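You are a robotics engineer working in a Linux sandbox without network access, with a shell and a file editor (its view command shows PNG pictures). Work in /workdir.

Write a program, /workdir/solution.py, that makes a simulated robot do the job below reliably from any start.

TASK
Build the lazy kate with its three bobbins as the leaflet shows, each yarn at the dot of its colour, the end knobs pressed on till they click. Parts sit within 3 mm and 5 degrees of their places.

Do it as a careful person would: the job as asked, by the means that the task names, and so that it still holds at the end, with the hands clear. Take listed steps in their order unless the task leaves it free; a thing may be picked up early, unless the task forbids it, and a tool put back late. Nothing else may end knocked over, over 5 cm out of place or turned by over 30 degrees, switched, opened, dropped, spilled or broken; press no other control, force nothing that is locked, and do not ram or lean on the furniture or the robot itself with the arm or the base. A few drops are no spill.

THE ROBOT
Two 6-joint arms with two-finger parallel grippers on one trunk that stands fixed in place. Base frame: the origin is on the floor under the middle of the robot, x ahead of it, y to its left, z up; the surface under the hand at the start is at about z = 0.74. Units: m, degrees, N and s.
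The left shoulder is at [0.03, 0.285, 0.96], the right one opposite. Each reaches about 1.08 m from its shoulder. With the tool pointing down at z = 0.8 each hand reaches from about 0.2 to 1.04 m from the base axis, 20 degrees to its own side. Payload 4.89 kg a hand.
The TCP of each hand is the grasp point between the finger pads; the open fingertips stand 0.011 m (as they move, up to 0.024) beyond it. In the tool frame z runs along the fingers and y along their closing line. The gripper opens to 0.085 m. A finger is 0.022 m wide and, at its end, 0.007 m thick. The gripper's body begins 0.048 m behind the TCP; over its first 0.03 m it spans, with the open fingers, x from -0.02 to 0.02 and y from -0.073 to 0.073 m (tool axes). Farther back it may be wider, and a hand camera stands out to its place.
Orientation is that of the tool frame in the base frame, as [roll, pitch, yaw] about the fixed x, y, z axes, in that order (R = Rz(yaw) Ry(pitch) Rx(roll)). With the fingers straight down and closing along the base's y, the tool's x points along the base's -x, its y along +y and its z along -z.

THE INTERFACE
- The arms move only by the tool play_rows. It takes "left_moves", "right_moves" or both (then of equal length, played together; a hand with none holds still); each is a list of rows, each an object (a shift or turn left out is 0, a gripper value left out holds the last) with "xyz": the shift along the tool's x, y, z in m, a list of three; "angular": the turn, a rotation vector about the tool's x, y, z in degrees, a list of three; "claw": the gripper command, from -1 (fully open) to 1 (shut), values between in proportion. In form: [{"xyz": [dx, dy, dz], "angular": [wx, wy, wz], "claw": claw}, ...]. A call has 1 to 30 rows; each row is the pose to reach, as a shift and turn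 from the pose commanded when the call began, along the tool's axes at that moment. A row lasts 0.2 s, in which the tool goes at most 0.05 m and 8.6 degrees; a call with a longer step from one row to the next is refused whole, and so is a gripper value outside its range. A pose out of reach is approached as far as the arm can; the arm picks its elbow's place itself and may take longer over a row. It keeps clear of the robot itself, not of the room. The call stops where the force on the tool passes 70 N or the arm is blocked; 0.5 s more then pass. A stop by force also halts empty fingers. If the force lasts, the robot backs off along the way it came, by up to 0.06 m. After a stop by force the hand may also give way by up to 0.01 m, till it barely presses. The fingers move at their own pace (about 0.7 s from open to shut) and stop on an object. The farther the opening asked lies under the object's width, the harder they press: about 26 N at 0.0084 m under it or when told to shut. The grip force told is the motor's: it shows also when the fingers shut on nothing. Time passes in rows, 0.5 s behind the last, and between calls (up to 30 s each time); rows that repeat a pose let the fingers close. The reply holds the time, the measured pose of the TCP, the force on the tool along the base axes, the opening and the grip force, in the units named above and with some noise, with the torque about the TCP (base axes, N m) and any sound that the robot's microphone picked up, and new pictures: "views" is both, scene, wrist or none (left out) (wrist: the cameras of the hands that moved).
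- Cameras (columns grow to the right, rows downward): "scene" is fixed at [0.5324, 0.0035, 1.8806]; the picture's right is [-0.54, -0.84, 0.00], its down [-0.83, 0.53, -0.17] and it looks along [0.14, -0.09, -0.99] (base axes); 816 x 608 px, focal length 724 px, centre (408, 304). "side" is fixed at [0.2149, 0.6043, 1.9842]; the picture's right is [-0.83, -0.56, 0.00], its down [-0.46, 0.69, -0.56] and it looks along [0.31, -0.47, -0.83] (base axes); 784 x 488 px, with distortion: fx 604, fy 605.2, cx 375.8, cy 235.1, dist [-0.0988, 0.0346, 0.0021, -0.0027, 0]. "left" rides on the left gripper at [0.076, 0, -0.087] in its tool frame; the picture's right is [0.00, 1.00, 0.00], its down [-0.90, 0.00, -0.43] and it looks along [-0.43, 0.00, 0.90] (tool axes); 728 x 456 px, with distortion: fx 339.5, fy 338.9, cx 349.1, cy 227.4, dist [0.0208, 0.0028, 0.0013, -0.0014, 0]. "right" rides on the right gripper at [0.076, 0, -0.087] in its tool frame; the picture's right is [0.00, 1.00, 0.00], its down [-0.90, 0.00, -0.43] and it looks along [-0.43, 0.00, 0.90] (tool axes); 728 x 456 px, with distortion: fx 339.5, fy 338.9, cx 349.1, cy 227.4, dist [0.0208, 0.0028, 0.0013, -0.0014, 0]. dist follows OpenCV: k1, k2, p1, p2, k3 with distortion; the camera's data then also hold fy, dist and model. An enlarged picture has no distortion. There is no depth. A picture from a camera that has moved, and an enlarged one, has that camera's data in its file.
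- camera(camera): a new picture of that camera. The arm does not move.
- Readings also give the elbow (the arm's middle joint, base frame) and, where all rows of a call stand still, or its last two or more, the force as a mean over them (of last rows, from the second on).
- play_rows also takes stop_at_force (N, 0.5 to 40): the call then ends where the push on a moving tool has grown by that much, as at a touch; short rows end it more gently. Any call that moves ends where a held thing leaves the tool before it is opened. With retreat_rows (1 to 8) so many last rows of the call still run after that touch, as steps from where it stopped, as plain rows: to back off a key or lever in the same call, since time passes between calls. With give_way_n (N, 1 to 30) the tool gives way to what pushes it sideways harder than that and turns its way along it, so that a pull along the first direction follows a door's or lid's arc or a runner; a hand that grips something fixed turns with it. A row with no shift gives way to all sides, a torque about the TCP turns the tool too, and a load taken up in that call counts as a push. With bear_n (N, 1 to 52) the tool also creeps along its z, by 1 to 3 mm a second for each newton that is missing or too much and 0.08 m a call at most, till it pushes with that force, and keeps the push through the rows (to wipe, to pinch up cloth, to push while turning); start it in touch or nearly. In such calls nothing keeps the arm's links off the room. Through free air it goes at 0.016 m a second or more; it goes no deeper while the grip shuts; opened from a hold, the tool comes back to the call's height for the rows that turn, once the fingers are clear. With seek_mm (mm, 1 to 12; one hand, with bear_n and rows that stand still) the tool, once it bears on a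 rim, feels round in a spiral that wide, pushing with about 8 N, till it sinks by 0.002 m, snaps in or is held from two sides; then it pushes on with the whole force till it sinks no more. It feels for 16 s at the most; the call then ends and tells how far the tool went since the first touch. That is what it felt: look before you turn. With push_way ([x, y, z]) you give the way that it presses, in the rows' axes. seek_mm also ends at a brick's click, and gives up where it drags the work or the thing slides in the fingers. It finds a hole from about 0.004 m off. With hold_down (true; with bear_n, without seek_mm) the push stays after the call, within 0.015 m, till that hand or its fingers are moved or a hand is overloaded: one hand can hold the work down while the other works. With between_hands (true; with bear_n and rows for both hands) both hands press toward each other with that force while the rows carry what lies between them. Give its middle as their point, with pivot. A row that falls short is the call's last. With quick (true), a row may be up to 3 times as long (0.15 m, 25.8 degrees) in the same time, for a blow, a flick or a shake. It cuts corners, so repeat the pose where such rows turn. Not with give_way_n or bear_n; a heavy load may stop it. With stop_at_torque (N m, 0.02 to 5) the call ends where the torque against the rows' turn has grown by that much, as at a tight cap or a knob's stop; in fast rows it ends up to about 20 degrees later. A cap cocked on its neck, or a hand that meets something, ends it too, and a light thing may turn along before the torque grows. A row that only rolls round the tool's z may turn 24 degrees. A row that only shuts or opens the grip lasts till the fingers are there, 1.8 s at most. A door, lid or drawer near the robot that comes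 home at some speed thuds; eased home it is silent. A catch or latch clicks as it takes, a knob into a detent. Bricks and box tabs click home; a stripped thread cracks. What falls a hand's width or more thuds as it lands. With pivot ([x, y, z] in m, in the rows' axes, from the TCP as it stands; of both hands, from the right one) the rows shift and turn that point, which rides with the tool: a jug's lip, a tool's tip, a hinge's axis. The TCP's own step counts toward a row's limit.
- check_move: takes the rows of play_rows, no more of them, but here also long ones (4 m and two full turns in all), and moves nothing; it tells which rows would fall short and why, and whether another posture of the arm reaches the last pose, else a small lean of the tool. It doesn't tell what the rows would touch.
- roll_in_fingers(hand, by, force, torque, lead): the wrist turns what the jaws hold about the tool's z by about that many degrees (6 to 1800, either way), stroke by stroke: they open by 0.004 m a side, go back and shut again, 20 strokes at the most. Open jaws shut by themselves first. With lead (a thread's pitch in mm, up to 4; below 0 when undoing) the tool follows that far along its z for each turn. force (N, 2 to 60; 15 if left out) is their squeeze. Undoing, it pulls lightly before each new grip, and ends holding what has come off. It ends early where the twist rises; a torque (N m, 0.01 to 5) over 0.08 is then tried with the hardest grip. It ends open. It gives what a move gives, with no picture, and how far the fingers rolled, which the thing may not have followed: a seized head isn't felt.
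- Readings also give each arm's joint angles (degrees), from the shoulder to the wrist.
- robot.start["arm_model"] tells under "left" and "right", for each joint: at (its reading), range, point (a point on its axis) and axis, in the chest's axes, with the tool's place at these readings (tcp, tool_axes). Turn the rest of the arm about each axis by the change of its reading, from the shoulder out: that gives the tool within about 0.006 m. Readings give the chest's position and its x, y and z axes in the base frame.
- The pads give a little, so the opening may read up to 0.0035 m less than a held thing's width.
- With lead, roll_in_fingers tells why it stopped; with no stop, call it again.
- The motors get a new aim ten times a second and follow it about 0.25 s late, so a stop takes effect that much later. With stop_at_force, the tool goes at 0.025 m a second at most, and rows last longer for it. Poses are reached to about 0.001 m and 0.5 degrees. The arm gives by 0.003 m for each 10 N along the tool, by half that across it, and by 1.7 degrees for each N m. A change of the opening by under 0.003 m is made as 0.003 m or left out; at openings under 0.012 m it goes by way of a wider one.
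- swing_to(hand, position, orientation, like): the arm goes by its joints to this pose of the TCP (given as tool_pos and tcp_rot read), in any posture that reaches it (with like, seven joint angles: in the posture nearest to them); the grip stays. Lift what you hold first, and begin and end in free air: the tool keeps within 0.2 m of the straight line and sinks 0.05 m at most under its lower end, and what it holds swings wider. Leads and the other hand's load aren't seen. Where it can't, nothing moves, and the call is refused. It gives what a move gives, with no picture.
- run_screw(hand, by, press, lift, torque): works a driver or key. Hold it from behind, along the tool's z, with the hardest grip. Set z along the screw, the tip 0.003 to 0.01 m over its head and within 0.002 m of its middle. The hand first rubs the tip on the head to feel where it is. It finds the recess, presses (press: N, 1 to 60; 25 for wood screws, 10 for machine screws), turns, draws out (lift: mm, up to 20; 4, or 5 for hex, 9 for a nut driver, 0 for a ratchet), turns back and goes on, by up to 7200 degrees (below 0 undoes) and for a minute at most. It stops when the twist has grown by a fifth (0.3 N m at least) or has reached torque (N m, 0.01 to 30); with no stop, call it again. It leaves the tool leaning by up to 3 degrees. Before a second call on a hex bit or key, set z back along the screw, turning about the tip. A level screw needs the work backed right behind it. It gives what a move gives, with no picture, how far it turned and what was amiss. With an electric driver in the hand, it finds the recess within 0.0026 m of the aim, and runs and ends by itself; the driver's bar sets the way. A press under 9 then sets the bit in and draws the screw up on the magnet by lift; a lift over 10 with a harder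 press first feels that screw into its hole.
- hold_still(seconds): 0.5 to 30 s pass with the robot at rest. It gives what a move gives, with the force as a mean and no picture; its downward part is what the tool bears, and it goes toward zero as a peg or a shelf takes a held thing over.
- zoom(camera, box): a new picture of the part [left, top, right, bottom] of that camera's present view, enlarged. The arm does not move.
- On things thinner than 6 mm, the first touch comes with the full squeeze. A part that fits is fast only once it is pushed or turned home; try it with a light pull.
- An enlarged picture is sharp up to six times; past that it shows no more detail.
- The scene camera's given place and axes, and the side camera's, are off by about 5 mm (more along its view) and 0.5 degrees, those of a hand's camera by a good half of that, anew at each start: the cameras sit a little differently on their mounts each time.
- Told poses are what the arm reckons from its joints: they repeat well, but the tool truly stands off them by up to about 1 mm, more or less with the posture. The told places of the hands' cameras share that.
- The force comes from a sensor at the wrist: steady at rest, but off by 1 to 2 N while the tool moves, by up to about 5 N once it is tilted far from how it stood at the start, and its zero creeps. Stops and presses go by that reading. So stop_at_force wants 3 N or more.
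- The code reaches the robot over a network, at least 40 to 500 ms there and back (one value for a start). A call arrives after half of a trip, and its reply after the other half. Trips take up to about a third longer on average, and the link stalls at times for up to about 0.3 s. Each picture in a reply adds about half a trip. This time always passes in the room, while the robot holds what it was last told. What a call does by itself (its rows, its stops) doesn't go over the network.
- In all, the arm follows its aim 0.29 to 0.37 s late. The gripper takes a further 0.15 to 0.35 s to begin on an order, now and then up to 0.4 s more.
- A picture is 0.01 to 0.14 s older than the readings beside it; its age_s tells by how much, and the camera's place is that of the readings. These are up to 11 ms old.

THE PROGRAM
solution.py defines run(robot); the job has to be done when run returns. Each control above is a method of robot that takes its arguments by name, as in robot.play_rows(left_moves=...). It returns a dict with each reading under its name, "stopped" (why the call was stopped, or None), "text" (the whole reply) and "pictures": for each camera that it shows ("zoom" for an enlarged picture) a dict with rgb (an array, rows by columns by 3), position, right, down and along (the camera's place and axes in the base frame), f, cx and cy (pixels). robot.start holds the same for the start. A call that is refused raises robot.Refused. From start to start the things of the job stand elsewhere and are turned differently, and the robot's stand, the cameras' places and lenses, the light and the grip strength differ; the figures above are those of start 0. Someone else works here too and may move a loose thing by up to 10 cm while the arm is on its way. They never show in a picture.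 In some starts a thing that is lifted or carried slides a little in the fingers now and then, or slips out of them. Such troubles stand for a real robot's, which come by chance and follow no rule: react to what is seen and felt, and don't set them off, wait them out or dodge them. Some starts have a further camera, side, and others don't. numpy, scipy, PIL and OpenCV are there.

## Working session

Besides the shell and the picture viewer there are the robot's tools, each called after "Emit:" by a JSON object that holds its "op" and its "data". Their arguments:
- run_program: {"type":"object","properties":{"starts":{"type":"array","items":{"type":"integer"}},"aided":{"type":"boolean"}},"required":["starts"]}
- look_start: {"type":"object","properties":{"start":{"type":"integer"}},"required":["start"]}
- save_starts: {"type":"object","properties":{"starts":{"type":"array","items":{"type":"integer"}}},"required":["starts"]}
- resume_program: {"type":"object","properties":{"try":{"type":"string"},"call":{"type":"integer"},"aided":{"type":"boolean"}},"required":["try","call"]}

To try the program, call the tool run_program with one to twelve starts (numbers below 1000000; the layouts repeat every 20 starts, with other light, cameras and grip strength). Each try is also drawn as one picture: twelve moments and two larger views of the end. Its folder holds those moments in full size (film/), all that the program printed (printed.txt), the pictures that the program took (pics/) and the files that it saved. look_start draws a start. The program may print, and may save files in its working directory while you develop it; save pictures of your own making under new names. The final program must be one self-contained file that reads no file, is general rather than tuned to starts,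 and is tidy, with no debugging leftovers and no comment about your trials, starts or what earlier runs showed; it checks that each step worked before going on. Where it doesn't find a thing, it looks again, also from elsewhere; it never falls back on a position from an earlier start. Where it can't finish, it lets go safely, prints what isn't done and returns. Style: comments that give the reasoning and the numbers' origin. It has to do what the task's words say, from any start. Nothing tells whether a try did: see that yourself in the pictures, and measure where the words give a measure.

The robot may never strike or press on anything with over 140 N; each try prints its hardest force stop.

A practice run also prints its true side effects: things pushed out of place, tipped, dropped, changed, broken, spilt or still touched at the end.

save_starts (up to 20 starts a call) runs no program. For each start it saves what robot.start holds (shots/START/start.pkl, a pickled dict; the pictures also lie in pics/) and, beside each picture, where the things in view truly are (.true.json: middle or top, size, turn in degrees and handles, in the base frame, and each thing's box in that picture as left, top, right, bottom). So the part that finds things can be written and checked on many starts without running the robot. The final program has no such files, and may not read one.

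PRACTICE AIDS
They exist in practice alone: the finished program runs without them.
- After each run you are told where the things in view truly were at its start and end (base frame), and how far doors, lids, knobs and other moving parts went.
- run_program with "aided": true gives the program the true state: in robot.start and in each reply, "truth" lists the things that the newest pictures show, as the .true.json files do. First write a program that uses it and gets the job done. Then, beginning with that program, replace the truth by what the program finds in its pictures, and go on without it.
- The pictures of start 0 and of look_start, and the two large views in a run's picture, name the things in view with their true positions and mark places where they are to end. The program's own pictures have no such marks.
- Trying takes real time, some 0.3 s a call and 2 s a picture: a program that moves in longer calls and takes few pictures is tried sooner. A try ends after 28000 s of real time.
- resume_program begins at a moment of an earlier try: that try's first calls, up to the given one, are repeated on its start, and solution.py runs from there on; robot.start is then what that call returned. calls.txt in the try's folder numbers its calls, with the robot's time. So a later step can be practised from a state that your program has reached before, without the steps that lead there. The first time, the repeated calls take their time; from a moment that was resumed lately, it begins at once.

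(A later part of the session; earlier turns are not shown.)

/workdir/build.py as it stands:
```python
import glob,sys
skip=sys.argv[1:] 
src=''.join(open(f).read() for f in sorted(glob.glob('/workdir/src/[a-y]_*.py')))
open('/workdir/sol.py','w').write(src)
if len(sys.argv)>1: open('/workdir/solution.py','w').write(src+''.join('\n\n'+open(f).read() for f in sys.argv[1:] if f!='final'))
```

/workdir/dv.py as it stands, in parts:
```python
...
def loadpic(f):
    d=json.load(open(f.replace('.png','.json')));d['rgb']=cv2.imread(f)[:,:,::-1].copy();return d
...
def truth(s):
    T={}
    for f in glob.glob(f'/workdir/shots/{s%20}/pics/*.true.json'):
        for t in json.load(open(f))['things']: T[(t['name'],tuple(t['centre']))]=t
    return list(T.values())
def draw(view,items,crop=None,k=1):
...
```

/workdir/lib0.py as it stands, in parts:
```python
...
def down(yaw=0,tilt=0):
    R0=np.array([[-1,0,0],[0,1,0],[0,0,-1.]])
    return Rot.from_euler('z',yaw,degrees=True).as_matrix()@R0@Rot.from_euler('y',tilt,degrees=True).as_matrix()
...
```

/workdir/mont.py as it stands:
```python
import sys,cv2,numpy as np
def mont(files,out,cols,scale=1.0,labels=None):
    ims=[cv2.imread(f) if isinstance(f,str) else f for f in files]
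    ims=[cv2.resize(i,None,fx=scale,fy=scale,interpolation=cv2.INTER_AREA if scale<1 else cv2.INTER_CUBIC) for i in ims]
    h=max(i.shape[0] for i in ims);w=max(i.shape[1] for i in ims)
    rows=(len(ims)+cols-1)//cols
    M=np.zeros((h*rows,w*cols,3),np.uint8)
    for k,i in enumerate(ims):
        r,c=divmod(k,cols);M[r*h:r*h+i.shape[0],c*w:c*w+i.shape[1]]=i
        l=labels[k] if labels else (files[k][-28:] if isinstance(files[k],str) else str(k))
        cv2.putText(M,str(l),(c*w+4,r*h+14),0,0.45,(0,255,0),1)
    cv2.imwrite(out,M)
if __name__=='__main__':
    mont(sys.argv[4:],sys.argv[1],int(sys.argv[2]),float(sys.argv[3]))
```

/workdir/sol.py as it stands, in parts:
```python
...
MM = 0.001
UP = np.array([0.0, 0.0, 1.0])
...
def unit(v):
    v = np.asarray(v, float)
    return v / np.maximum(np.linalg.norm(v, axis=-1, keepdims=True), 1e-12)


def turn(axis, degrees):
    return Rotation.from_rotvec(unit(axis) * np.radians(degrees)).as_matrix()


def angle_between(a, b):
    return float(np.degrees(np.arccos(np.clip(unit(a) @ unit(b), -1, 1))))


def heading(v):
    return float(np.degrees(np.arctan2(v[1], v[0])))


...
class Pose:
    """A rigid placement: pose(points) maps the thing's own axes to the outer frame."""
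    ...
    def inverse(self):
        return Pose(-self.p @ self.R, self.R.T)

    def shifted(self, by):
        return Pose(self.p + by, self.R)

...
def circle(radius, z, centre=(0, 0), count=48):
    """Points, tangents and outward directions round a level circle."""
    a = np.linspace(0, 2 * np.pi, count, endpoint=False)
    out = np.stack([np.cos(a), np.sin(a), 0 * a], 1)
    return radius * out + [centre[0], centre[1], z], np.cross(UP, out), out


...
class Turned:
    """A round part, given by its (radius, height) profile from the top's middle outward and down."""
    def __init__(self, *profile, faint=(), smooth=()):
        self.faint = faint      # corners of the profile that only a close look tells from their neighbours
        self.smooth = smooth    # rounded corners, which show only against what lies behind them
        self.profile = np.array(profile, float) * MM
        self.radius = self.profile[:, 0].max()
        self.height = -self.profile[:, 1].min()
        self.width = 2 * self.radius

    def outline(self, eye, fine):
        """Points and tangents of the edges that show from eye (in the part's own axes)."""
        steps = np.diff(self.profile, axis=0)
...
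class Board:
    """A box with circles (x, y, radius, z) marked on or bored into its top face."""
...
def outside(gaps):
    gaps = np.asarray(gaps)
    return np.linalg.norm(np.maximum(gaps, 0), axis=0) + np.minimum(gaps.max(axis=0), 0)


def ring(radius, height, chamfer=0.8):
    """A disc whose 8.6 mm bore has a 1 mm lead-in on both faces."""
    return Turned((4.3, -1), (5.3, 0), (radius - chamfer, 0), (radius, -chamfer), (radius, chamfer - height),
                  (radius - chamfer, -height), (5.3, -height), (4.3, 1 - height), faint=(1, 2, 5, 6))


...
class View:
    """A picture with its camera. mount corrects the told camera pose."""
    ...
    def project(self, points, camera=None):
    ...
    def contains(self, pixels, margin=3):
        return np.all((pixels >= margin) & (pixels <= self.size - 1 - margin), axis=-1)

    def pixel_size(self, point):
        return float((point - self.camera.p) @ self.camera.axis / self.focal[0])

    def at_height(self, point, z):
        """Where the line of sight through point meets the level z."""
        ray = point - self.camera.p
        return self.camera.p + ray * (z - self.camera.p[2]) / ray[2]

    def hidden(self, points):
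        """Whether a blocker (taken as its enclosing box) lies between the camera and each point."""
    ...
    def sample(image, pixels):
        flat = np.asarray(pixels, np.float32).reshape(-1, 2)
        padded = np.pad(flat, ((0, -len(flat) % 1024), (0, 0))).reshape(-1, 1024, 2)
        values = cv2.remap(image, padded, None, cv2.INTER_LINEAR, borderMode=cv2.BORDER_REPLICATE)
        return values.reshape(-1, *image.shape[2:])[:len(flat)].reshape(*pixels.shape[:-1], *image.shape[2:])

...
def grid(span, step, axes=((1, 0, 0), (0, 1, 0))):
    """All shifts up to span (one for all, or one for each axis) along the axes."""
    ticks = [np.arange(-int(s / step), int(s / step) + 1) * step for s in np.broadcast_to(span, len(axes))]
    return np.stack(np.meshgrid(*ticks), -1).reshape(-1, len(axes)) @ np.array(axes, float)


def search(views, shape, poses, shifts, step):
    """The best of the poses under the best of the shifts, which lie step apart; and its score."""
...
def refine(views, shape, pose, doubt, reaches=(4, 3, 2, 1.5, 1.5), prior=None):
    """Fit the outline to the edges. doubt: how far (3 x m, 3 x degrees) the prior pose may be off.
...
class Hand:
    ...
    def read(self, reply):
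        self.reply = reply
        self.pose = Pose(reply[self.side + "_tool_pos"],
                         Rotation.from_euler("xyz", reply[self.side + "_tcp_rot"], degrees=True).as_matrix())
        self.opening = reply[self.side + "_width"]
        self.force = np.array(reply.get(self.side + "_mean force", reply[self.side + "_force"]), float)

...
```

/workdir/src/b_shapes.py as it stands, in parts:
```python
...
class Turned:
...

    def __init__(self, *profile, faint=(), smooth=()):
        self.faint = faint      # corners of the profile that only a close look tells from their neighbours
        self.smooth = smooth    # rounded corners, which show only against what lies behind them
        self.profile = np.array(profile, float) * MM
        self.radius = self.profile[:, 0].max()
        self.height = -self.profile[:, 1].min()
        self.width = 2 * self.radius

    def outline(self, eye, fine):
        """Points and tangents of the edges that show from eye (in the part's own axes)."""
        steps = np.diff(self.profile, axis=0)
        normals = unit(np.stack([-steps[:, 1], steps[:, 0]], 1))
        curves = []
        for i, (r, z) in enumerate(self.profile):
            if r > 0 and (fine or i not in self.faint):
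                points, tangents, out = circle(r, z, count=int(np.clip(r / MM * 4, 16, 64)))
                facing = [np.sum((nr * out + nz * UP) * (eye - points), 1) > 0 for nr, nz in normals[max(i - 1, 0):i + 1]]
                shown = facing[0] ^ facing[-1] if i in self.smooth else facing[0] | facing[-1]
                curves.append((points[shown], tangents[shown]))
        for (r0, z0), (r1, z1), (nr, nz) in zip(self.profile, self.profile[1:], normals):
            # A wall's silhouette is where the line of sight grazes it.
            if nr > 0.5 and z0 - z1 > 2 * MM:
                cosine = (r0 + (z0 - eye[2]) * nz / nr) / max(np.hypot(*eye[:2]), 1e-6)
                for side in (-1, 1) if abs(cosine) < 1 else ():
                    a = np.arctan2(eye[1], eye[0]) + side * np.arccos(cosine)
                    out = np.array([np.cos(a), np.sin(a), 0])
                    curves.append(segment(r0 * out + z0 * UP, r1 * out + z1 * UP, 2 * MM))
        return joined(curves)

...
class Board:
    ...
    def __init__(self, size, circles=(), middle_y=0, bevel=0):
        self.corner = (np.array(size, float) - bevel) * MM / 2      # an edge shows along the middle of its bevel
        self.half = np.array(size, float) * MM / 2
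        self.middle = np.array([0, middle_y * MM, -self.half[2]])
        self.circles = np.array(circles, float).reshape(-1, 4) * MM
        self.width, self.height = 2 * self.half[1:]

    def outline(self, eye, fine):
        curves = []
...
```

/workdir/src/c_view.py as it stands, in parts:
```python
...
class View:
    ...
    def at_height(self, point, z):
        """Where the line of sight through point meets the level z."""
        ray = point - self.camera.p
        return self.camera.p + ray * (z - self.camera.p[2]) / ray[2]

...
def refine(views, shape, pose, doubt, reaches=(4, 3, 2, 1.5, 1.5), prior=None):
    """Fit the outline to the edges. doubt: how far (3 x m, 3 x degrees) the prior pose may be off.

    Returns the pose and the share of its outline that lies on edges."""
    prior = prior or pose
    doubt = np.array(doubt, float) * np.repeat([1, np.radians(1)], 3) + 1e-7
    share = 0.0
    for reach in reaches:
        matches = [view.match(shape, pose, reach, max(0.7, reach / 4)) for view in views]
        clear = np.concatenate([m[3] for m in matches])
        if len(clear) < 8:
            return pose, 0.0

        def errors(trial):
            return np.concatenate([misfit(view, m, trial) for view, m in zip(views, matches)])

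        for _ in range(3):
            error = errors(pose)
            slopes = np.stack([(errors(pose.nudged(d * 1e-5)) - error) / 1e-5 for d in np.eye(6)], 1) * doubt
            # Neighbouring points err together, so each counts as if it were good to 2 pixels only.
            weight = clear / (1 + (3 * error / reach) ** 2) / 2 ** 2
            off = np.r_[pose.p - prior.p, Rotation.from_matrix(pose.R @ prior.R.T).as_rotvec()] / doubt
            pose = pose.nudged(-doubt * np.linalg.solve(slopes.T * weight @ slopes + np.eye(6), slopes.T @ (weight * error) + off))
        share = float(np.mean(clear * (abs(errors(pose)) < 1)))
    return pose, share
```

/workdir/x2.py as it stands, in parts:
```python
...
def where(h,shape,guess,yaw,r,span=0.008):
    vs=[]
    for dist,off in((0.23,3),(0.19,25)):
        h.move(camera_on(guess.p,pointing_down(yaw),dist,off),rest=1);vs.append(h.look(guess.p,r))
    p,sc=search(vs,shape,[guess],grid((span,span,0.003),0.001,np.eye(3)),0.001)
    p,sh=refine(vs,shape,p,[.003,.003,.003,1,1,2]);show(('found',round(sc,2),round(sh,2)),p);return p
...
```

```bash
cd /workdir && python - <<'E'
s=open('src/b_shapes.py').read()
s=s.replace('''        self.width = 2 * self.radius
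''','''        self.width = 2 * self.radius
        self.half = np.array([self.radius, self.radius, self.height / 2])
        self.middle = -self.half[2] * UP
''')
i=s.index('def ring(')
s=s[:i]+'''def two_ended(height, *profile, faint=(), smooth=()):
    """A round part that is the same either way up, from the upper half of its profile."""
    last = 2 * len(profile) - 1
    return Turned(*profile, *[(r, -height - z) for r, z in reversed(profile)],
                  faint=faint + tuple(last - i for i in faint), smooth=smooth + tuple(last - i for i in smooth))


def ring(radius, height):
    """A disc with 0.8 mm chamfers, whose 8.6 mm bore has a 1 mm lead-in."""
    return two_ended(height, (4.3, -1), (5.3, 0), (radius - 0.8, 0), (radius, -0.8), faint=(1, 2))


def rod_top(length):
    """So much (m) of a rod from its thin end down."""
    shaft = [(3, -25), (4, -25.5), (4, -length / MM)] if length > 26 * MM else [(3, -length / MM)]
    return Turned((0, 0), (1.8, 0), (3, -3), *shaft)


PLACES = np.array([[-95, 0, 0], [0, 0, 0], [95, 0, 0]]) * MM     # the base's holes, 6 mm off its centre line
DOTS = PLACES + [0, -42.1 * MM, 0]
SOCKETS = np.array([[-36, 73.5, 0], [19, 73.5, 0], [74, 73.5, 0]]) * MM    # where the thick tray holds the rods
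HOLE_DEPTH = 21 * MM
SOCKET_DEPTH = 22 * MM

BASE = Board((290, 100, 32), [c for x in (-95, 0, 95) for c in ((x, 0, 4.15, -1), (x, -42.1, 9, 0.1))], -6, 0.8)
BAR = Board((240, 26, 12), [(x, 0, 3.3, 0) for x in (-95, 0, 95)], bevel=0.8)
THICK_TRAY = Board((279, 219, 28), bevel=0.8)
THIN_TRAY = Board((260, 260, 12), bevel=0.8)
LEAFLET = Board((420, 300, 4))
LEAFLET_LEAN = 60
ROD = Turned((0, 0), (1.8, 0), (3, -3), (3, -25), (4, -25.5), (4, -151), (3, -152), (0, -152))
WASHER = ring(15, 9)
WHORL = ring(28, 14)
FLANGE = ring(28, 10)
CORE = two_ended(70, (3.8, 0), (5.25, 0), (6.25, -2.4), (16.8, -1.5), (19, -0.8), (21.2, -3), faint=(1,), smooth=(4, 5))
KNOB = Turned((0, 0), (9, 0), (11.5, -4.9), (11.5, -17), (9, -19), (0, -19), smooth=(2, 3, 4))

YARNS = ("red", "yellow", "blue")
SHAPES = {"rod": ROD, "washer": WASHER, "whorl": WHORL, "flange": FLANGE, "bar": BAR, "knob": KNOB,
          "base": BASE, "thick tray": THICK_TRAY, "thin tray": THIN_TRAY, "leaflet": LEAFLET,
          **{yarn + " core": CORE for yarn in YARNS}}


class Thing:
    def __init__(self, name, pose, score=1.0):
        self.name, self.pose, self.score = name, pose, score
        self.shape = SHAPES[name]

    @property
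    def middle(self):
        return self.pose(self.shape.middle)

    @property
    def corners(self):
        return self.pose(self.shape.middle + self.shape.half * list(itertools.product((-1, 1), repeat=3)))

    @property
    def lean(self):
        return angle_between(self.pose.axis, UP)

    def distance(self, points):
        return self.shape.distance(self.pose.inverse()(points))
'''
open('src/b_shapes.py','w').write(s)
E
cat > src/d_survey.py <<'E'


# --------------------------------------------------------------- surveying

# Tints are (log red/green, log blue/green, log brightness) less the table's own, which takes
# out each camera's colour cast and exposure. Mean and spread, as sampled from pictures.
TINTS = {
    "table": ((0, 0, 0), (0.05, 0.07, 0.25)),
    "shadow": ((0.03, 0, -0.6), (0.06, 0.09, 0.25)),
    "teal": ((-0.33, 0.38, -0.05), (0.06, 0.07, 0.25)),
    "cherry": ((0.22, -0.11, -0.05), (0.07, 0.1, 0.25)),
    "walnut": ((0.14, 0.08, -0.38), (0.07, 0.09, 0.2)),
    "maple": ((-0.09, 0.08, 0.35), (0.05, 0.07, 0.15)),
    "black": ((-0.2, 0.33, -0.85), (0.12, 0.1, 0.25)),
    "white": ((-0.22, 0.34, 0.5), (0.07, 0.08, 0.2)),
    "red": ((1.05, 0.37, -0.65), (0.3, 0.15, 0.35)),
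    "yellow": ((-0.03, -1.0, -0.2), (0.1, 0.3, 0.35)),
    "blue": ((-0.75, 1.05, -0.45), (0.18, 0.22, 0.35)),
}
COLOURS = {"base": "cherry", "bar": "cherry", "thick tray": "teal", "thin tray": "teal", "washer": "black",
           "whorl": "walnut", "flange": "maple", "knob": "white", **{yarn + " core": yarn for yarn in YARNS}}

TABLE_LEVEL = 0.74          # as the task tells; measured again on the base
CELL = 2.5 * MM
CELLS = np.stack(np.meshgrid(np.arange(0.36, 1.12, CELL), np.arange(-0.72, 0.7, CELL),
                             TABLE_LEVEL + 0.025, indexing="ij"), -1)[:, :, 0]      # all that the hands reach


def tint_of(rgb):
    log = np.log(rgb + 6)       # lifted, so that grain in the dark is no colour
    return np.stack([log[..., 0] - log[..., 1], log[..., 2] - log[..., 1], log.mean(-1)], -1)


class Chart:
    """A picture redrawn as a plan of the table, with each cell's chance of having each colour."""

    def __init__(self, view):
        self.view = view
        self.pixels = view.project(CELLS)
        self.seen = view.contains(self.pixels) & ~view.hidden(CELLS)
        tints = tint_of(view.sample(cv2.GaussianBlur(view.rgb, (0, 0), 0.7), self.pixels))
        warm = tints[self.seen & (tints[..., 1] < -0.2)][::7]
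        table = np.median(warm, axis=0) if len(warm) else np.zeros(3)
        for _ in range(8):      # the table's tint is the commonest of the warm ones
            weight = np.exp(-np.sum(((warm - table) / TINTS["table"][1]) ** 2, -1) / 2) + 1e-12
            table = weight @ warm / weight.sum() if len(warm) else table
        odds = {name: (1 + np.sum(((tints - table - mean) / spread) ** 2, -1) / 6) ** -4.5
                for name, (mean, spread) in TINTS.items()}
        total = sum(odds.values()) + 1e-3       # with a little left for "none of these"
        self.chance = {name: (odd / total * self.seen).astype(np.float32) for name, odd in odds.items()}

    def erase(self, thing, margin=4 * MM, colours=TINTS):
        """Blank what a known thing covers in the picture."""
        outline = thing.corners if isinstance(thing.shape, Board) else thing.pose(
            np.concatenate([circle(thing.shape.radius, z, count=16)[0] for z in (0, -thing.shape.height)]))
        shadow = np.array([self.view.at_height(point, CELLS[0, 0, 2]) for point in outline])
        hull = cv2.convexHull(((shadow - CELLS[0, 0])[:, 1::-1] / CELL).round().astype(np.int32))
        for colour in colours:
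            cv2.fillPoly(self.chance[colour], [hull], 0)
            cv2.polylines(self.chance[colour], [hull], True, 0, 1 + 2 * int(margin / CELL))

    def peaks(self, name, count):
        """Up to count places (point, heading, fill) where a patch has this thing's colour and footprint."""
        shape = SHAPES[name]
        ticks = np.arange(-int(np.hypot(*shape.half[:2]) / CELL) - 4, int(np.hypot(*shape.half[:2]) / CELL) + 5) * CELL
        around = np.stack(np.meshgrid(ticks, ticks, 0, indexing="ij"), -1)[:, :, 0]
        headings = np.arange(0, 180, 5) if isinstance(shape, Board) else [0]
        fills = []
        for yaw in headings:
            gap = outside(np.moveaxis(abs(around @ turn(UP, yaw))[..., :2] - shape.half[:2], -1, 0)) \
                if isinstance(shape, Board) else np.linalg.norm(around, axis=-1) - shape.radius
            inner, outer = gap < -MM, (gap > 3 * MM) & (gap < 10 * MM)
            fills.append(cv2.filter2D(self.chance[COLOURS[name]], -1, inner / inner.sum() - 0.6 * outer / outer.sum(),
                                      borderType=cv2.BORDER_CONSTANT))
        fill, best = np.max(fills, axis=0), np.argmax(fills, axis=0)
        found = []
        while len(found) < count and fill.max() > 0.15:
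            at = np.unravel_index(fill.argmax(), fill.shape)
            found.append((CELLS[at], headings[best[at]], float(fill[at])))
            fill[np.linalg.norm(CELLS - CELLS[at], axis=-1) < 0.9 * max(shape.width, shape.height)] = 0
        return found

    def leaflet(self, level):
        """The leaflet stands behind the work, on the near edge of the largest white patch."""
        white = (self.chance["white"] > 0.5) & (CELLS[..., 0] > 0.7)
        count, labels, stats, _ = cv2.connectedComponentsWithStats(
            cv2.morphologyEx(white.astype(np.uint8), cv2.MORPH_CLOSE, np.ones((3, 3))))
        if count < 2 or stats[1:, cv2.CC_STAT_AREA].max() * CELL ** 2 < 0.004:
            return None
        patch = CELLS[labels == 1 + stats[1:, cv2.CC_STAT_AREA].argmax()]
        hull = cv2.approxPolyDP(cv2.convexHull(patch[:, :2].astype(np.float32)), 5 * MM, True)[:, 0]
        near = np.argmin(np.roll(hull, -1, axis=0)[:, 1] - hull[:, 1])      # the hull runs anticlockwise
        left, right = [self.view.at_height(np.r_[hull[i % len(hull)], patch[0, 2]], level) for i in (near, near + 1)]
        R = turn(UP, heading(right - left)) @ turn([1, 0, 0], LEAFLET_LEAN)
        return Thing("leaflet", Pose((left + right) / 2 + R[:, 1] * LEAFLET.half[1], R))


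def resting(shape, R, point, floor):
    """The pose of orientation R that has the shape's middle over point and its lowest part on floor."""
    if isinstance(shape, Board):
        drop = abs(R[2]) @ shape.half
    else:
        drop = abs(R[2, 2]) * shape.half[2] + np.hypot(*R[2, :2]) * shape.radius
    return Pose(np.r_[point[:2], floor + drop] - R @ shape.middle, R)


def lying(yaw):
    """On its side, with its top toward yaw."""
    return turn(UP, yaw) @ turn([0, 1, 0], 90)


class Table:
    """What is known to stand where."""

    def __init__(self):
        self.level = TABLE_LEVEL
        self.base = None
        self.leaflet = None
        self.trays = []
        self.loose = []
        self.built = {}         # (name, place): pose in the base's axes

    def kate(self):
        return [Thing("base", self.base)] + [Thing(name, self.base * pose) for (name, _), pose in self.built.items()]

    def things(self):
        return self.kate() + self.trays + self.loose + ([self.leaflet] if self.leaflet else [])

    def floors(self, point, doubt):
        """The levels on which a thing that is within doubt of point may rest."""
        levels, on_table = [], True
        for board in self.trays + ([Thing("base", self.base)] if self.base else []):
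            gap = outside(abs(board.pose.inverse()(point) - board.shape.middle)[:2] - board.shape.half[:2])
            levels += [self.level + board.shape.height] * int(gap < doubt)
            on_table &= gap > -doubt
        return levels + [self.level] * int(on_table)

    def missing(self, name):
        return (1 if name == "bar" or name.endswith("core") else 3) - sum(built == name for built, _ in self.built)

    def find(self, chart, name, count):
        """The best count patches of this thing's colour whose edges fit its shape too."""
        view, shape, found = chart.view, SHAPES[name], []
        for point, yaw, fill in chart.peaks(name, count + 2):
            if isinstance(shape, Board):
                turns = [turn(UP, yaw + by + half) for by in (-3, -1.5, 0, 1.5, 3) for half in (0, 180)[:1 + (shape is BASE)]]
            else:
                turns = [np.eye(3)] + [lying(yaw) for yaw in range(0, 180, 12) if shape is CORE]
            floors = [self.level] if shape in (BASE, THICK_TRAY, THIN_TRAY) else self.floors(point, 20 * MM)
            poses = [resting(shape, R, view.at_height(point, resting(shape, R, point, floor)(shape.middle)[2]), floor)
                     for R in turns for floor in floors]
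            step = max(MM, view.pixel_size(point))
            pose, score = search([view], shape, poses, grid(20 * MM if shape is CORE else 9 * MM, step), step)
            pose, _ = refine([view], shape, pose, [3 * MM, 3 * MM, 0, 0, 0, 6], (2, 1.5, 1.5))
            found.append(Thing(name, pose, score * np.sqrt(fill)))
        kept = []
        for thing in sorted(found, key=lambda thing: -thing.score):
            if thing.score > PLAUSIBLE and all(other.distance(thing.middle) > 0 for other in kept):
                kept.append(thing)
        return kept[:count]

    def find_rods(self, view):
        """Polished rods have no colour of their own, so they are sought by their edges, over the sockets."""
        shape, rows = rod_top(ROD.height - SOCKET_DEPTH), []
        for tray in self.trays:
            for half in (0, 180) if tray.shape is THICK_TRAY else ():
                tips = (tray.pose * Pose(R=turn(UP, half)))(SOCKETS) + UP * shape.height
                step = view.pixel_size(tips[0]) / 2
                rows.append([Thing("rod", *search([view], shape, [Pose(tip)], grid(4 * MM, step), step)) for tip in tips])
        row = max(rows, key=lambda rods: sum(rod.score for rod in rods), default=[])
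        return sorted(row, key=lambda rod: -rod.score)[:self.missing("rod")]

    def find_base(self, chart):
        found = self.find(chart, "base", 1)
        if found:
            self.base = found[0].pose
        return bool(found)

    def survey(self, chart):
        """Replace what is known by what the chart shows, as far as it sees."""
        def out_of_sight(thing):
            return not chart.view.contains(chart.view.project(thing.middle), 20) or chart.view.hidden(thing.middle)

        self.leaflet = self.leaflet or chart.leaflet(self.level)
        if self.leaflet:
            chart.erase(self.leaflet, 10 * MM)
        if not self.trays or not any(out_of_sight(tray) for tray in self.trays):
            self.trays = self.find(chart, "thick tray", 1) + self.find(chart, "thin tray", 1)
        base, *built = self.kate()
        chart.erase(base, colours=["cherry"])
        for thing in built:
            chart.erase(thing)
        self.loose = [thing for thing in self.loose if out_of_sight(thing)]
        for name in ("washer", "whorl", "flange", "bar", "knob", *[yarn + " core" for yarn in YARNS]):
            if self.missing(name):
                self.loose += self.find(chart, name, self.missing(name))
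        if self.missing("rod") and not any(thing.name == "rod" for thing in self.loose):
            self.loose += self.find_rods(chart.view)


PLAUSIBLE = 0.12
E
python build.py; cat > t_sur.py <<'E'
from dv import *
from sol import *
from mont import mont
import time,sys
S=[1,2,3,4,6,7,8,9,11,13,17,19]
NM={'lazy kate base':'base','steel rod':'rod','brake washer':'washer','grooved whorl':'whorl','bobbin flange':'flange','wound core':'core'}
ims=[]
for s in S:
    t0=time.time()
    v=View(loadpic(sorted(glob.glob(f'runs/004_start{s}/pics/*_scene.png'))[-1]));T=Table();c=Chart(v);T.find_base(c)
    tr=truth(s);t=[t for t in tr if 'base' in t['name']][0];Q=turn(UP,heading(T.base.R[:,0]));B=Pose(np.r_[t['centre'][:2],0.772]+Q@[0,0.006,0],Q)
    dy=(heading(T.base.R[:,0])-t['yaw']+180)%360-180
    p,sh=refine([v],BASE,T.base,[.01,.01,.015,.5,.5,1]);v.camera=B*p.inverse()*v.camera;T.base=B
    T.survey(Chart(v));line=[]
    for th in T.trays+T.loose:
        e=[np.linalg.norm(th.middle-t['centre'])*1000 for t in tr if NM[t['name']] in th.name]
        line.append(f"{th.name[:3]}:{th.score:.2f}"+(f"/{min(e):.0f}" if e else '')+('L' if th.lean>45 else ''))
    print(s,f'{time.time()-t0:.1f}s yaw {dy:.1f}',' '.join(line))
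    ims.append(draw(v,[(t.shape,t.pose) for t in T.things()]))
mont(ims,'v/a.png',4,0.6)
E
python t_sur.py
```

```text
1 4.6s yaw 0.4 thi:0.49 thi:0.45 was:0.63/2 was:0.62/2 was:0.60/1 who:0.57/2 who:0.57/2 who:0.55/1 fla:0.70/2 fla:0.68/2 fla:0.67/12 bar:0.58 kno:0.69 kno:0.69 kno:0.67 red:0.55/2 yel:0.42/3L blu:0.52/2 rod:0.37/0 rod:0.36/1 rod:0.30/0
2 3.7s yaw 0.0 thi:0.45 thi:0.34 was:0.63/1 was:0.63/2 was:0.62/2 who:0.61/2 who:0.57/4 who:0.47/12 fla:0.67/4 fla:0.65/6 fla:0.65/13 bar:0.67 kno:0.67 kno:0.65 kno:0.64 red:0.55/3 yel:0.47/6 blu:0.53/2 rod:0.44/1 rod:0.42/1 rod:0.42/2
3 3.8s yaw -0.0 thi:0.52 thi:0.44 was:0.68/1 was:0.67/1 was:0.64/1 who:0.63/3 who:0.58/2 who:0.45/13 fla:0.69/2 fla:0.68/2 fla:0.64/2 bar:0.66 kno:0.71 kno:0.70 kno:0.69 red:0.60/2 yel:0.53/2 blu:0.55/1 rod:0.39/2 rod:0.34/1 rod:0.33/1
4 3.4s yaw 0.0 thi:0.36 thi:0.46 was:0.69/1 was:0.66/1 was:0.62/2 who:0.58/2 who:0.54/3 who:0.51/2 fla:0.66/3 fla:0.66/2 fla:0.63/1 bar:0.59 kno:0.71 kno:0.71 kno:0.71 red:0.57/3 yel:0.35/17 blu:0.54/2 rod:0.39/1 rod:0.36/7 rod:0.24/1
6 3.7s yaw 0.3 thi:0.48 thi:0.37 was:0.64/3 was:0.62/2 was:0.62/2 who:0.56/1 who:0.55/2 who:0.45/3 fla:0.64/2 fla:0.61/1 fla:0.60/15 bar:0.68 kno:0.69 kno:0.69 kno:0.68 red:0.54/15 yel:0.18/6L blu:0.51/1 rod:0.48/1 rod:0.40/1 rod:0.40/1
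7 4.3s yaw -0.2 thi:0.44 thi:0.38 was:0.55/1 was:0.49/1 was:0.43/2 who:0.57/0 who:0.54/0 who:0.52/13 fla:0.71/1 fla:0.68/1 fla:0.67/1 bar:0.56 kno:0.70 kno:0.67 kno:0.64 red:0.58/1 yel:0.46/1 blu:0.54/1 rod:0.43/1 rod:0.35/1 rod:0.35/1
8 3.9s yaw 0.2 thi:0.41 thi:0.45 was:0.65/1 was:0.64/1 was:0.62/1 who:0.57/1 who:0.51/2 who:0.43/2 fla:0.63/1 fla:0.62/1 fla:0.59/2 bar:0.55 kno:0.70 kno:0.70 kno:0.69 red:0.53/1 yel:0.18/12L blu:0.52/2 rod:0.40/1 rod:0.30/6 rod:0.25/2
9 3.5s yaw -0.5 thi:0.48 thi:0.44 was:0.61/2 was:0.51/2 was:0.48/2 who:0.59/1 who:0.55/1 who:0.45/2 fla:0.65/0 fla:0.64/1 fla:0.64/1 bar:0.64 kno:0.66 kno:0.66 kno:0.64 red:0.61/1 yel:0.51/1 blu:0.36/1L rod:0.45/2 rod:0.40/2 rod:0.35/1
11 4.0s yaw 0.9 thi:0.47 thi:0.50 was:0.63/3 was:0.63/3 was:0.62/3 who:0.61/3 who:0.61/4 who:0.60/2 fla:0.71/2 fla:0.69/4 fla:0.68/3 bar:0.62 kno:0.69 kno:0.67 kno:0.67 red:0.56/3 yel:0.48/4 blu:0.56/2 rod:0.47/3 rod:0.45/3 rod:0.43/3
13 3.2s yaw -0.5 thi:0.39 thi:0.48 was:0.69/1 was:0.66/2 was:0.66/2 who:0.61/1 who:0.55/14 who:0.52/0 fla:0.66/1 fla:0.65/1 fla:0.62/1 bar:0.60 kno:0.71 kno:0.71 kno:0.70 red:0.60/1 yel:0.45/1 blu:0.39/2L rod:0.23/2 rod:0.12/1 rod:0.12/8
17 3.1s yaw -0.8 thi:0.44 thi:0.41 was:0.67/1 was:0.66/1 was:0.64/2 who:0.58/2 who:0.50/13 who:0.47/2 fla:0.63/1 fla:0.62/2 fla:0.58/3 bar:0.60 kno:0.71 kno:0.70 kno:0.66 red:0.53/2 yel:0.48/4 blu:0.50/2 rod:0.26/8 rod:0.18/5 rod:0.09/12
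19 4.4s yaw 0.1 thi:0.48 thi:0.43 was:0.66/2 was:0.66/2 was:0.64/2 who:0.60/2 who:0.55/2 who:0.40/2 fla:0.67/2 fla:0.67/1 fla:0.66/2 bar:0.58 kno:0.73 kno:0.69 kno:0.69 red:0.59/2 yel:0.48/2 blu:0.56/1 rod:0.43/1 rod:0.41/1 rod:0.36/2
```

View /workdir/v/a.png

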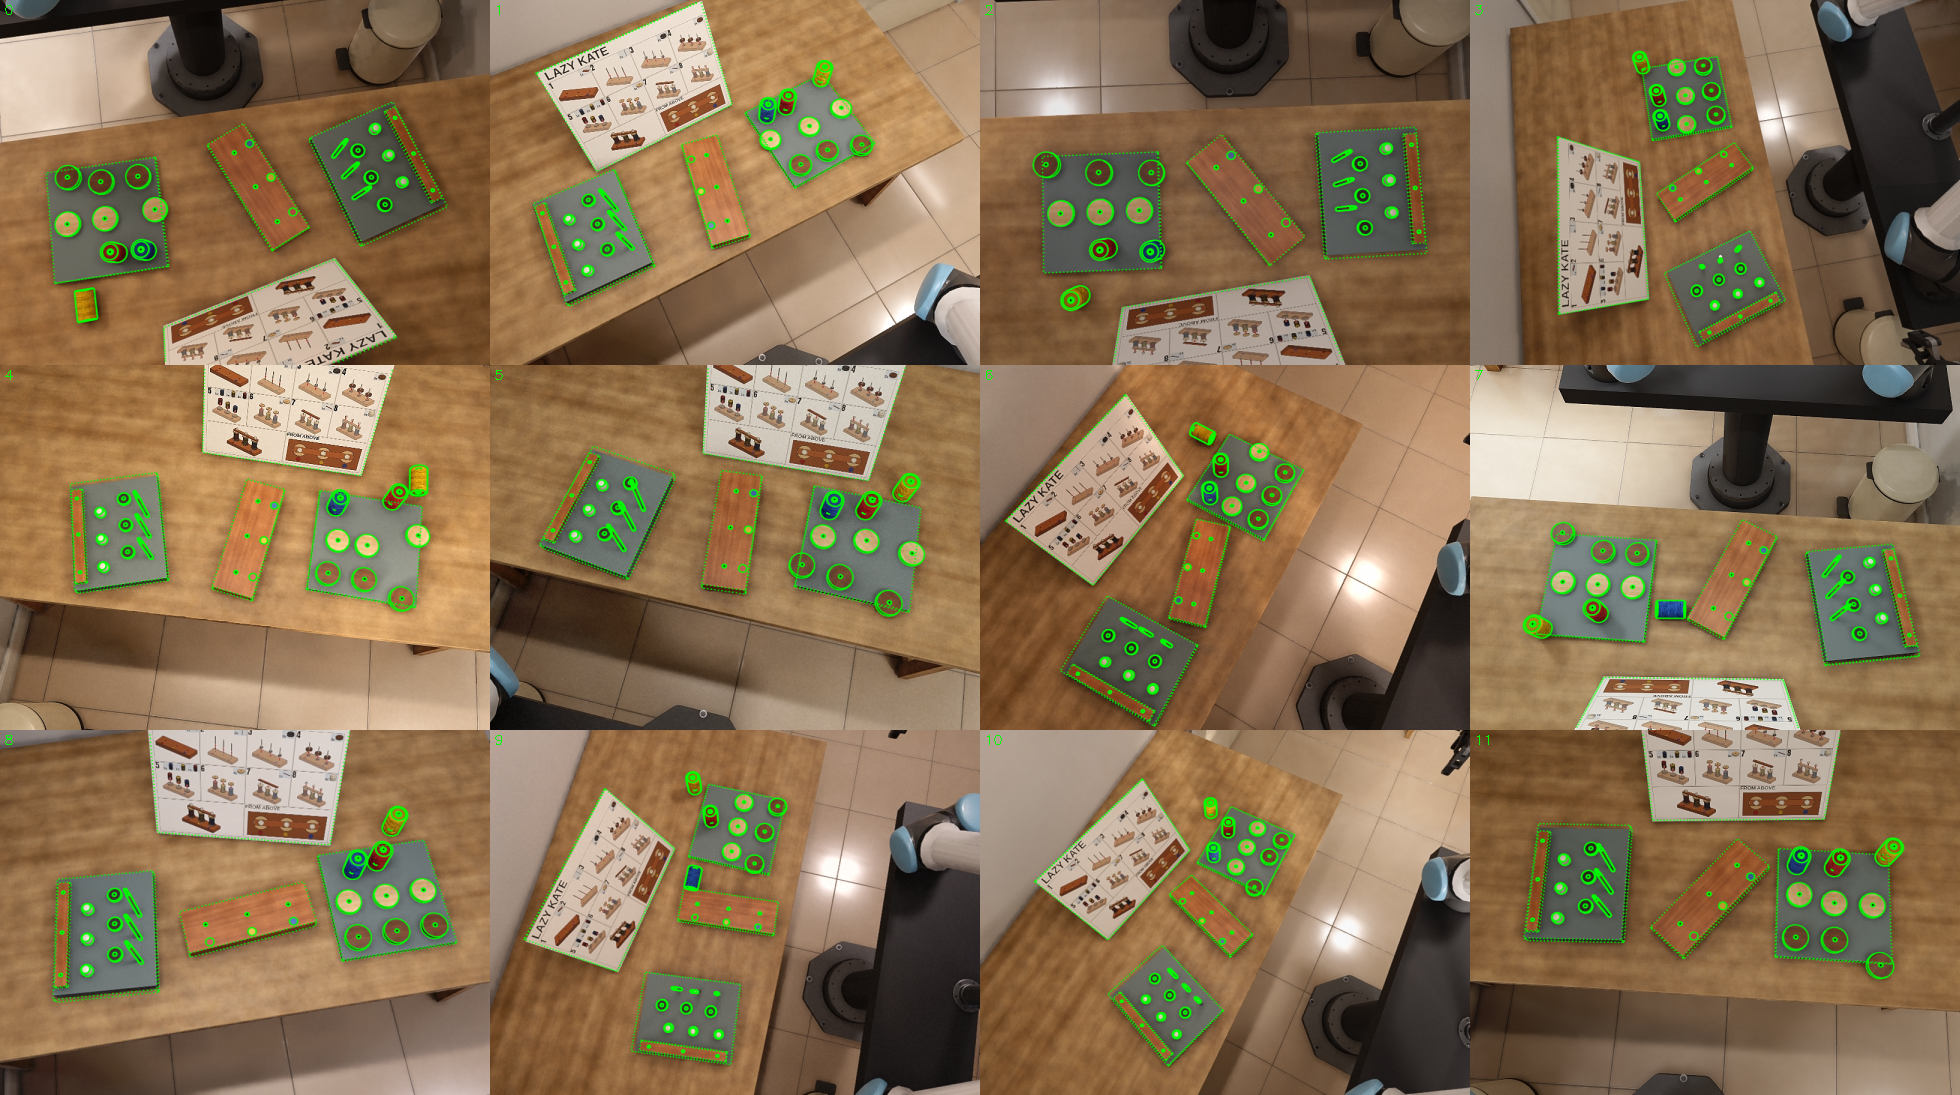

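```bash
cd /workdir && python - <<'E'
s=open('src/b_shapes.py').read()
s=s.replace('''    def __init__(self, *profile, faint=(), smooth=()):
''','''    def __init__(self, *profile, faint=(), smooth=(), sunk=()):
        self.sunk = sunk        # corners of the profile that the rim hides in a view from the side
''').replace("# corners of the profile that only a close","# corners that only a close")
s=s.replace('''        curves = []
        for i, (r, z) in enumerate(self.profile):
            if r > 0 and (fine or i not in self.faint):
''','''        curves = []
        for i, (r, z) in enumerate(self.profile):
            end_on = unit(eye - z * UP)[2] * np.sign(z - self.middle[2]) > 0.35
            if r > 0 and (fine or i not in self.faint) and (end_on or i not in self.sunk):
''')
s=s.replace('''def two_ended(height, *profile, faint=(), smooth=()):''','''def two_ended(height, *profile, **corners):''')
s=s.replace('''                  faint=faint + tuple(last - i for i in faint), smooth=smooth + tuple(last - i for i in smooth))''','''                  **{kind: which + tuple(last - i for i in which) for kind, which in corners.items()})''')
s=s.replace("(radius, -0.8), faint=(1, 2))","(radius, -0.8), faint=(1, 2), sunk=(0,))")
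s=s.replace("(21.2, -3), faint=(1,), smooth=(4, 5))","(21.2, -3),\n                 faint=(1,), smooth=(4, 5), sunk=(0, 1, 2, 3))")
s=s.replace('''    def corners(self):
        return self.pose(self.shape.middle + self.shape.half * list(itertools.product((-1, 1), repeat=3)))
''','''    def hull(self):
        return self.pose(self.shape.hull)
''')
s=s.replace('''        self.middle = -self.half[2] * UP
''','''        self.middle = -self.half[2] * UP
        self.hull = np.concatenate([circle(r, z, count=16)[0] for r, z in self.profile])
''')
s=s.replace('''        self.width, self.height = 2 * self.half[1:]
''','''        self.width, self.height = 2 * self.half[1:]
        self.hull = self.middle + self.half * list(itertools.product((-1, 1), repeat=3))
''')
s=s.replace('''    def distance(self, points):
        return self.shape.distance(self.pose.inverse()(points))
''','''    def distance(self, points):
        return self.shape.distance(self.pose.inverse()(points))
''')
open('src/b_shapes.py','w').write(s)

s=open('src/c_view.py').read()
s=s.replace('''        """Where the line of sight through point meets the level z."""
        ray = point - self.camera.p
        return self.camera.p + ray * (z - self.camera.p[2]) / ray[2]''','''        """Where the line of sight through point (or each of several) meets the level z."""
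        ray = point - self.camera.p
        return self.camera.p + ray * (z - self.camera.p[2]) / ray[..., 2:]''')
s=s.replace("share = float(np.mean(clear * (abs(errors(pose)) < 1)))","""pixel = np.concatenate([np.full(len(m[3]), view.pixel_size(pose.p)) for view, m in zip(views, matches)])
        share = float(np.mean(clear * (abs(errors(pose)) < np.maximum(1, 0.25 * MM / pixel))))""")
open('src/c_view.py','w').write(s)

s=open('src/d_survey.py').read()
i=s.index('    def erase(');j=s.index('    def peaks(')
s=s[:i]+'''    def cell_of(self, points):
        """The (row, column) behind or in front of which the camera sees each point."""
        return (self.view.at_height(points, CELLS[0, 0, 2]) - CELLS[0, 0])[..., :2] / CELL

    def cover(self, thing, corner, size):
        """Which cells of a window the thing covers in the picture."""
        hull = cv2.convexHull(((self.cell_of(thing.hull) - corner)[:, ::-1] * 16).astype(np.int32))
        return cv2.fillPoly(np.zeros(size, np.uint8), [hull], 255, cv2.LINE_AA, shift=4) > 200

    def erase(self, thing, margin=2, colours=TINTS):
        covered = grown(self.cover(thing, 0, self.seen.shape), margin)
        for colour in colours:
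            self.chance[colour][covered] = 0

    def overlay(self, thing, slack):
        """The thing shifted by up to slack cells so that it covers its colour best, scored by that."""
        cells = self.cell_of(thing.hull)
        corner = cells.min(0).astype(int) - 5
        size = cells.max(0).astype(int) + 6 - corner
        rows, columns = [np.clip(np.arange(c - slack, c + s + slack), 0, n - 1) for c, s, n in zip(corner, size, self.seen.shape)]
        fill = cv2.matchTemplate(self.chance[COLOURS[thing.name]][np.ix_(rows, columns)],
                                 stencil(self.cover(thing, corner, size)), cv2.TM_CCORR)
        shift = (np.array(np.unravel_index(fill.argmax(), fill.shape)) - slack) * CELL
        return Thing(thing.name, thing.pose.shifted([*shift, 0]), float(fill.max()))

'''+s[j:]
s=s.replace('''            gap = outside(np.moveaxis(abs(around @ turn(UP, yaw))[..., :2] - shape.half[:2], -1, 0)) \\
                if isinstance(shape, Board) else np.linalg.norm(around, axis=-1) - shape.radius
            inner, outer = gap < -MM, (gap > 3 * MM) & (gap < 10 * MM)
            fills.append(cv2.filter2D(self.chance[COLOURS[name]], -1, inner / inner.sum() - 0.6 * outer / outer.sum(),
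                                      borderType=cv2.BORDER_CONSTANT))
''','''            footprint = shape.distance(around @ turn(UP, yaw) + shape.middle) < 0
            fills.append(cv2.filter2D(self.chance[COLOURS[name]], -1, stencil(footprint), borderType=cv2.BORDER_CONSTANT))
''')
s=s.replace("- 4, int(np.hypot(*shape.half[:2]) / CELL) + 5)","- 5, int(np.hypot(*shape.half[:2]) / CELL) + 6)")
s=s.replace("(point, heading, fill)","(point, heading)").replace("headings[best[at]], float(fill[at])))","headings[best[at]]))")
s=s.replace('''class Chart:''','''def grown(mask, cells):
    return cv2.dilate(mask.astype(np.uint8), cv2.getStructuringElement(cv2.MORPH_ELLIPSE, (2 * cells + 1,) * 2)) > 0


def stencil(mask):
    """Weights that give 1 for a patch of just this shape: colour inside counts for it, colour round it against."""
    rim = grown(mask, 4) & ~grown(mask, 1)
    return (mask / max(mask.sum(), 1) - 0.6 * rim / max(rim.sum(), 1)).astype(np.float32)


class Chart:''')
i=s.index('    def find(self');j=s.index('    def find_base(')
s=s[:i]+'''    def find(self, chart, name, count):
        """The best count patches of this thing's colour whose edges fit its shape too."""
        view, shape, found = chart.view, SHAPES[name], []
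        for point, yaw in chart.peaks(name, count + 2):
            if isinstance(shape, Board):
                turns = [turn(UP, yaw + by + half) for by in (-3, -1.5, 0, 1.5, 3) for half in (0, 180)[:1 + (shape is BASE)]]
            else:
                turns = [np.eye(3)] + [lying(yaw) for yaw in range(0, 180, 12) if shape is CORE]
            loose = shape not in (BASE, THICK_TRAY, THIN_TRAY)
            guesses = []
            for R, floor in itertools.product(turns, self.floors(point, 40 * MM) if loose else [self.level]):
                middle = view.at_height(point, resting(shape, R, point, floor)(shape.middle)[2])
                guess = chart.overlay(Thing(name, resting(shape, R, middle, floor)), 8)
                guess.score -= 0.2 * (loose and floor not in self.floors(guess.middle, 2 * MM))
                guesses.append(guess)
            fill = max(guess.score for guess in guesses)
            step = max(MM, view.pixel_size(point))
            pose, score = search([view], shape, [g.pose for g in guesses if g.score > fill - 0.06], grid(5 * MM, step), step)
            pose, _ = refine([view], shape, pose, [2 * MM, 2 * MM, 0, 0, 0, 4], (2, 1.5, 1.5))
            found.append(Thing(name, pose, score * fill))
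        kept = []
        for thing in sorted(found, key=lambda thing: -thing.score):
            if thing.score > PLAUSIBLE and all(other.distance(thing.middle) > 0 for other in kept):
                kept.append(thing)
        return kept[:count]

    def find_rods(self, view):
        """Polished rods have no colour of their own. The tray's sockets say where to look for them,
        and as the tray looks alike when turned half round, the edges seen there say on which side first."""
        shape, rods = rod_top(ROD.height - SOCKET_DEPTH), []
        for tray, half in itertools.product([tray for tray in self.trays if tray.shape is THICK_TRAY], (0, 180)):
            poses = [Pose(socket + UP * shape.height) for socket in (tray.pose * Pose(R=turn(UP, half)))(SOCKETS)]
            step = view.pixel_size(poses[0].p) / 2
            scores = [search([view], shape, [pose], grid(3 * MM, step), step)[1] for pose in poses]
            rods += [Thing("rod", pose, (score + max(scores)) / 2) for pose, score in zip(poses, scores)]
        return rods

'''+s[j:]
s=s.replace("chart.erase(self.leaflet, 10 * MM)","chart.erase(self.leaflet, 4)")
s=s.replace("PLAUSIBLE = 0.12","PLAUSIBLE = 0.1")
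open('src/d_survey.py','w').write(s)
E
python build.py; python t_sur.py
```

```text
1 2.5s yaw 0.4 thi:0.39 thi:0.36 was:0.58/2 was:0.57/2 was:0.56/1 who:0.43/3 who:0.41/2 who:0.41/1 fla:0.60/2 fla:0.59/2 fla:0.57/1 bar:0.45 kno:0.50 kno:0.49 kno:0.49 red:0.61/3 yel:0.42/3L blu:0.56/2 rod:-0.12/149 rod:-0.12/149 rod:-0.14/154 rod:0.24/4 rod:0.20/4 rod:0.27/4
2 2.4s yaw 0.0 thi:0.39 thi:0.25 was:0.57/2 was:0.56/2 was:0.56/2 who:0.45/2 who:0.38/4 who:0.29/5 fla:0.56/4 fla:0.52/2 fla:0.51/6 bar:0.52 kno:0.52 kno:0.49 kno:0.47 red:0.55/3 yel:0.52/6 blu:0.55/2 rod:0.06/149 rod:0.06/148 rod:0.04/154 rod:0.41/5 rod:0.38/5 rod:0.38/5
3 2.2s yaw -0.0 thi:0.43 thi:0.33 was:0.59/1 was:0.59/1 was:0.59/1 who:0.49/3 who:0.46/2 who:0.33/2 fla:0.62/2 fla:0.59/2 fla:0.54/2 bar:0.52 kno:0.56 kno:0.55 kno:0.53 red:0.62/2 yel:0.57/2 blu:0.55/1 rod:-0.09/149 rod:-0.09/149 rod:-0.09/154 rod:0.32/4 rod:0.30/4 rod:0.29/4
4 2.3s yaw 0.0 thi:0.30 thi:0.31 was:0.62/1 was:0.58/1 was:0.54/2 who:0.39/2 who:0.37/3 who:0.32/2 fla:0.55/3 fla:0.55/2 fla:0.52/1 bar:0.44 kno:0.61 kno:0.60 kno:0.55 red:0.59/3 yel:0.48/4 blu:0.58/2 rod:-0.03/150 rod:-0.06/150 rod:0.00/156 rod:0.13/5 rod:0.24/5 rod:0.18/5
6 2.4s yaw 0.3 thi:0.38 thi:0.29 was:0.58/3 was:0.57/2 was:0.54/2 who:0.43/2 who:0.42/1 who:0.33/3 fla:0.53/2 fla:0.53/1 fla:0.51/3 bar:0.52 kno:0.56 kno:0.56 kno:0.55 red:0.56/15 yel:0.32/2L blu:0.55/2 rod:0.05/148 rod:0.05/149 rod:0.06/154 rod:0.42/3 rod:0.41/3 rod:0.45/3
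7 2.6s yaw -0.2 thi:0.33 thi:0.31 was:0.49/1 was:0.38/1 was:0.37/2 who:0.44/0 who:0.41/0 who:0.40/0 fla:0.60/1 fla:0.57/1 fla:0.56/1 bar:0.48 kno:0.57 kno:0.56 kno:0.52 red:0.57/1 yel:0.51/1 blu:0.55/1 rod:0.48/1 rod:0.46/1 rod:0.46/1 rod:-0.02/147 rod:-0.03/147 rod:-0.02/151
8 2.6s yaw 0.2 thi:0.33 thi:0.35 was:0.60/1 was:0.58/1 was:0.57/1 who:0.41/1 who:0.33/2 who:0.26/2 fla:0.51/1 fla:0.51/2 fla:0.50/2 bar:0.47 kno:0.52 kno:0.50 kno:0.49 red:0.55/1 yel:0.31/1L blu:0.55/2 rod:0.11/149 rod:0.13/150 rod:0.13/155 rod:0.37/5 rod:0.34/5 rod:0.31/5
9 2.4s yaw -0.5 thi:0.35 thi:0.34 was:0.57/2 was:0.45/2 was:0.43/2 who:0.41/1 who:0.37/1 who:0.26/2 fla:0.54/0 fla:0.54/1 fla:0.54/1 bar:0.49 kno:0.53 kno:0.51 kno:0.48 red:0.60/1 yel:0.52/1 blu:0.36/1L rod:-0.03/148 rod:-0.05/147 rod:-0.06/153 rod:0.40/4 rod:0.45/5 rod:0.42/4
11 2.5s yaw 0.9 thi:0.37 thi:0.38 was:0.54/3 was:0.54/3 was:0.53/3 who:0.45/3 who:0.45/2 who:0.43/4 fla:0.60/2 fla:0.57/3 fla:0.56/4 bar:0.50 kno:0.55 kno:0.52 kno:0.50 red:0.57/3 yel:0.51/4 blu:0.59/2 rod:0.42/2 rod:0.40/2 rod:0.38/3 rod:0.02/147 rod:0.03/149 rod:0.03/153
13 2.4s yaw -0.5 thi:0.31 thi:0.38 was:0.61/1 was:0.57/2 was:0.55/2 who:0.45/1 who:0.42/1 who:0.39/0 fla:0.58/1 fla:0.57/1 fla:0.53/2 bar:0.43 kno:0.59 kno:0.57 kno:0.53 red:0.59/1 yel:0.51/1 blu:0.40/5L rod:0.08/149 rod:0.08/150 rod:0.14/152 rod:0.27/5 rod:0.21/6 rod:0.18/5
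17 2.5s yaw -0.8 thi:0.32 thi:0.30 was:0.59/2 was:0.57/1 was:0.55/1 who:0.39/2 who:0.32/2 who:0.25/13 fla:0.52/1 fla:0.51/2 fla:0.45/3 bar:0.45 kno:0.53 kno:0.52 kno:0.49 red:0.54/3 yel:0.50/4 blu:0.52/2 rod:0.28/3 rod:0.22/3 rod:0.18/4 rod:0.10/150 rod:0.13/150 rod:0.19/153
19 2.4s yaw 0.1 thi:0.38 thi:0.34 was:0.59/2 was:0.58/2 was:0.57/2 who:0.47/2 who:0.42/2 who:0.30/11 fla:0.58/1 fla:0.57/2 fla:0.56/2 bar:0.44 kno:0.60 kno:0.57 kno:0.55 red:0.58/2 yel:0.51/2 blu:0.57/1 rod:0.01/148 rod:0.00/147 rod:0.01/153 rod:0.42/4 rod:0.38/4 rod:0.39/4
```

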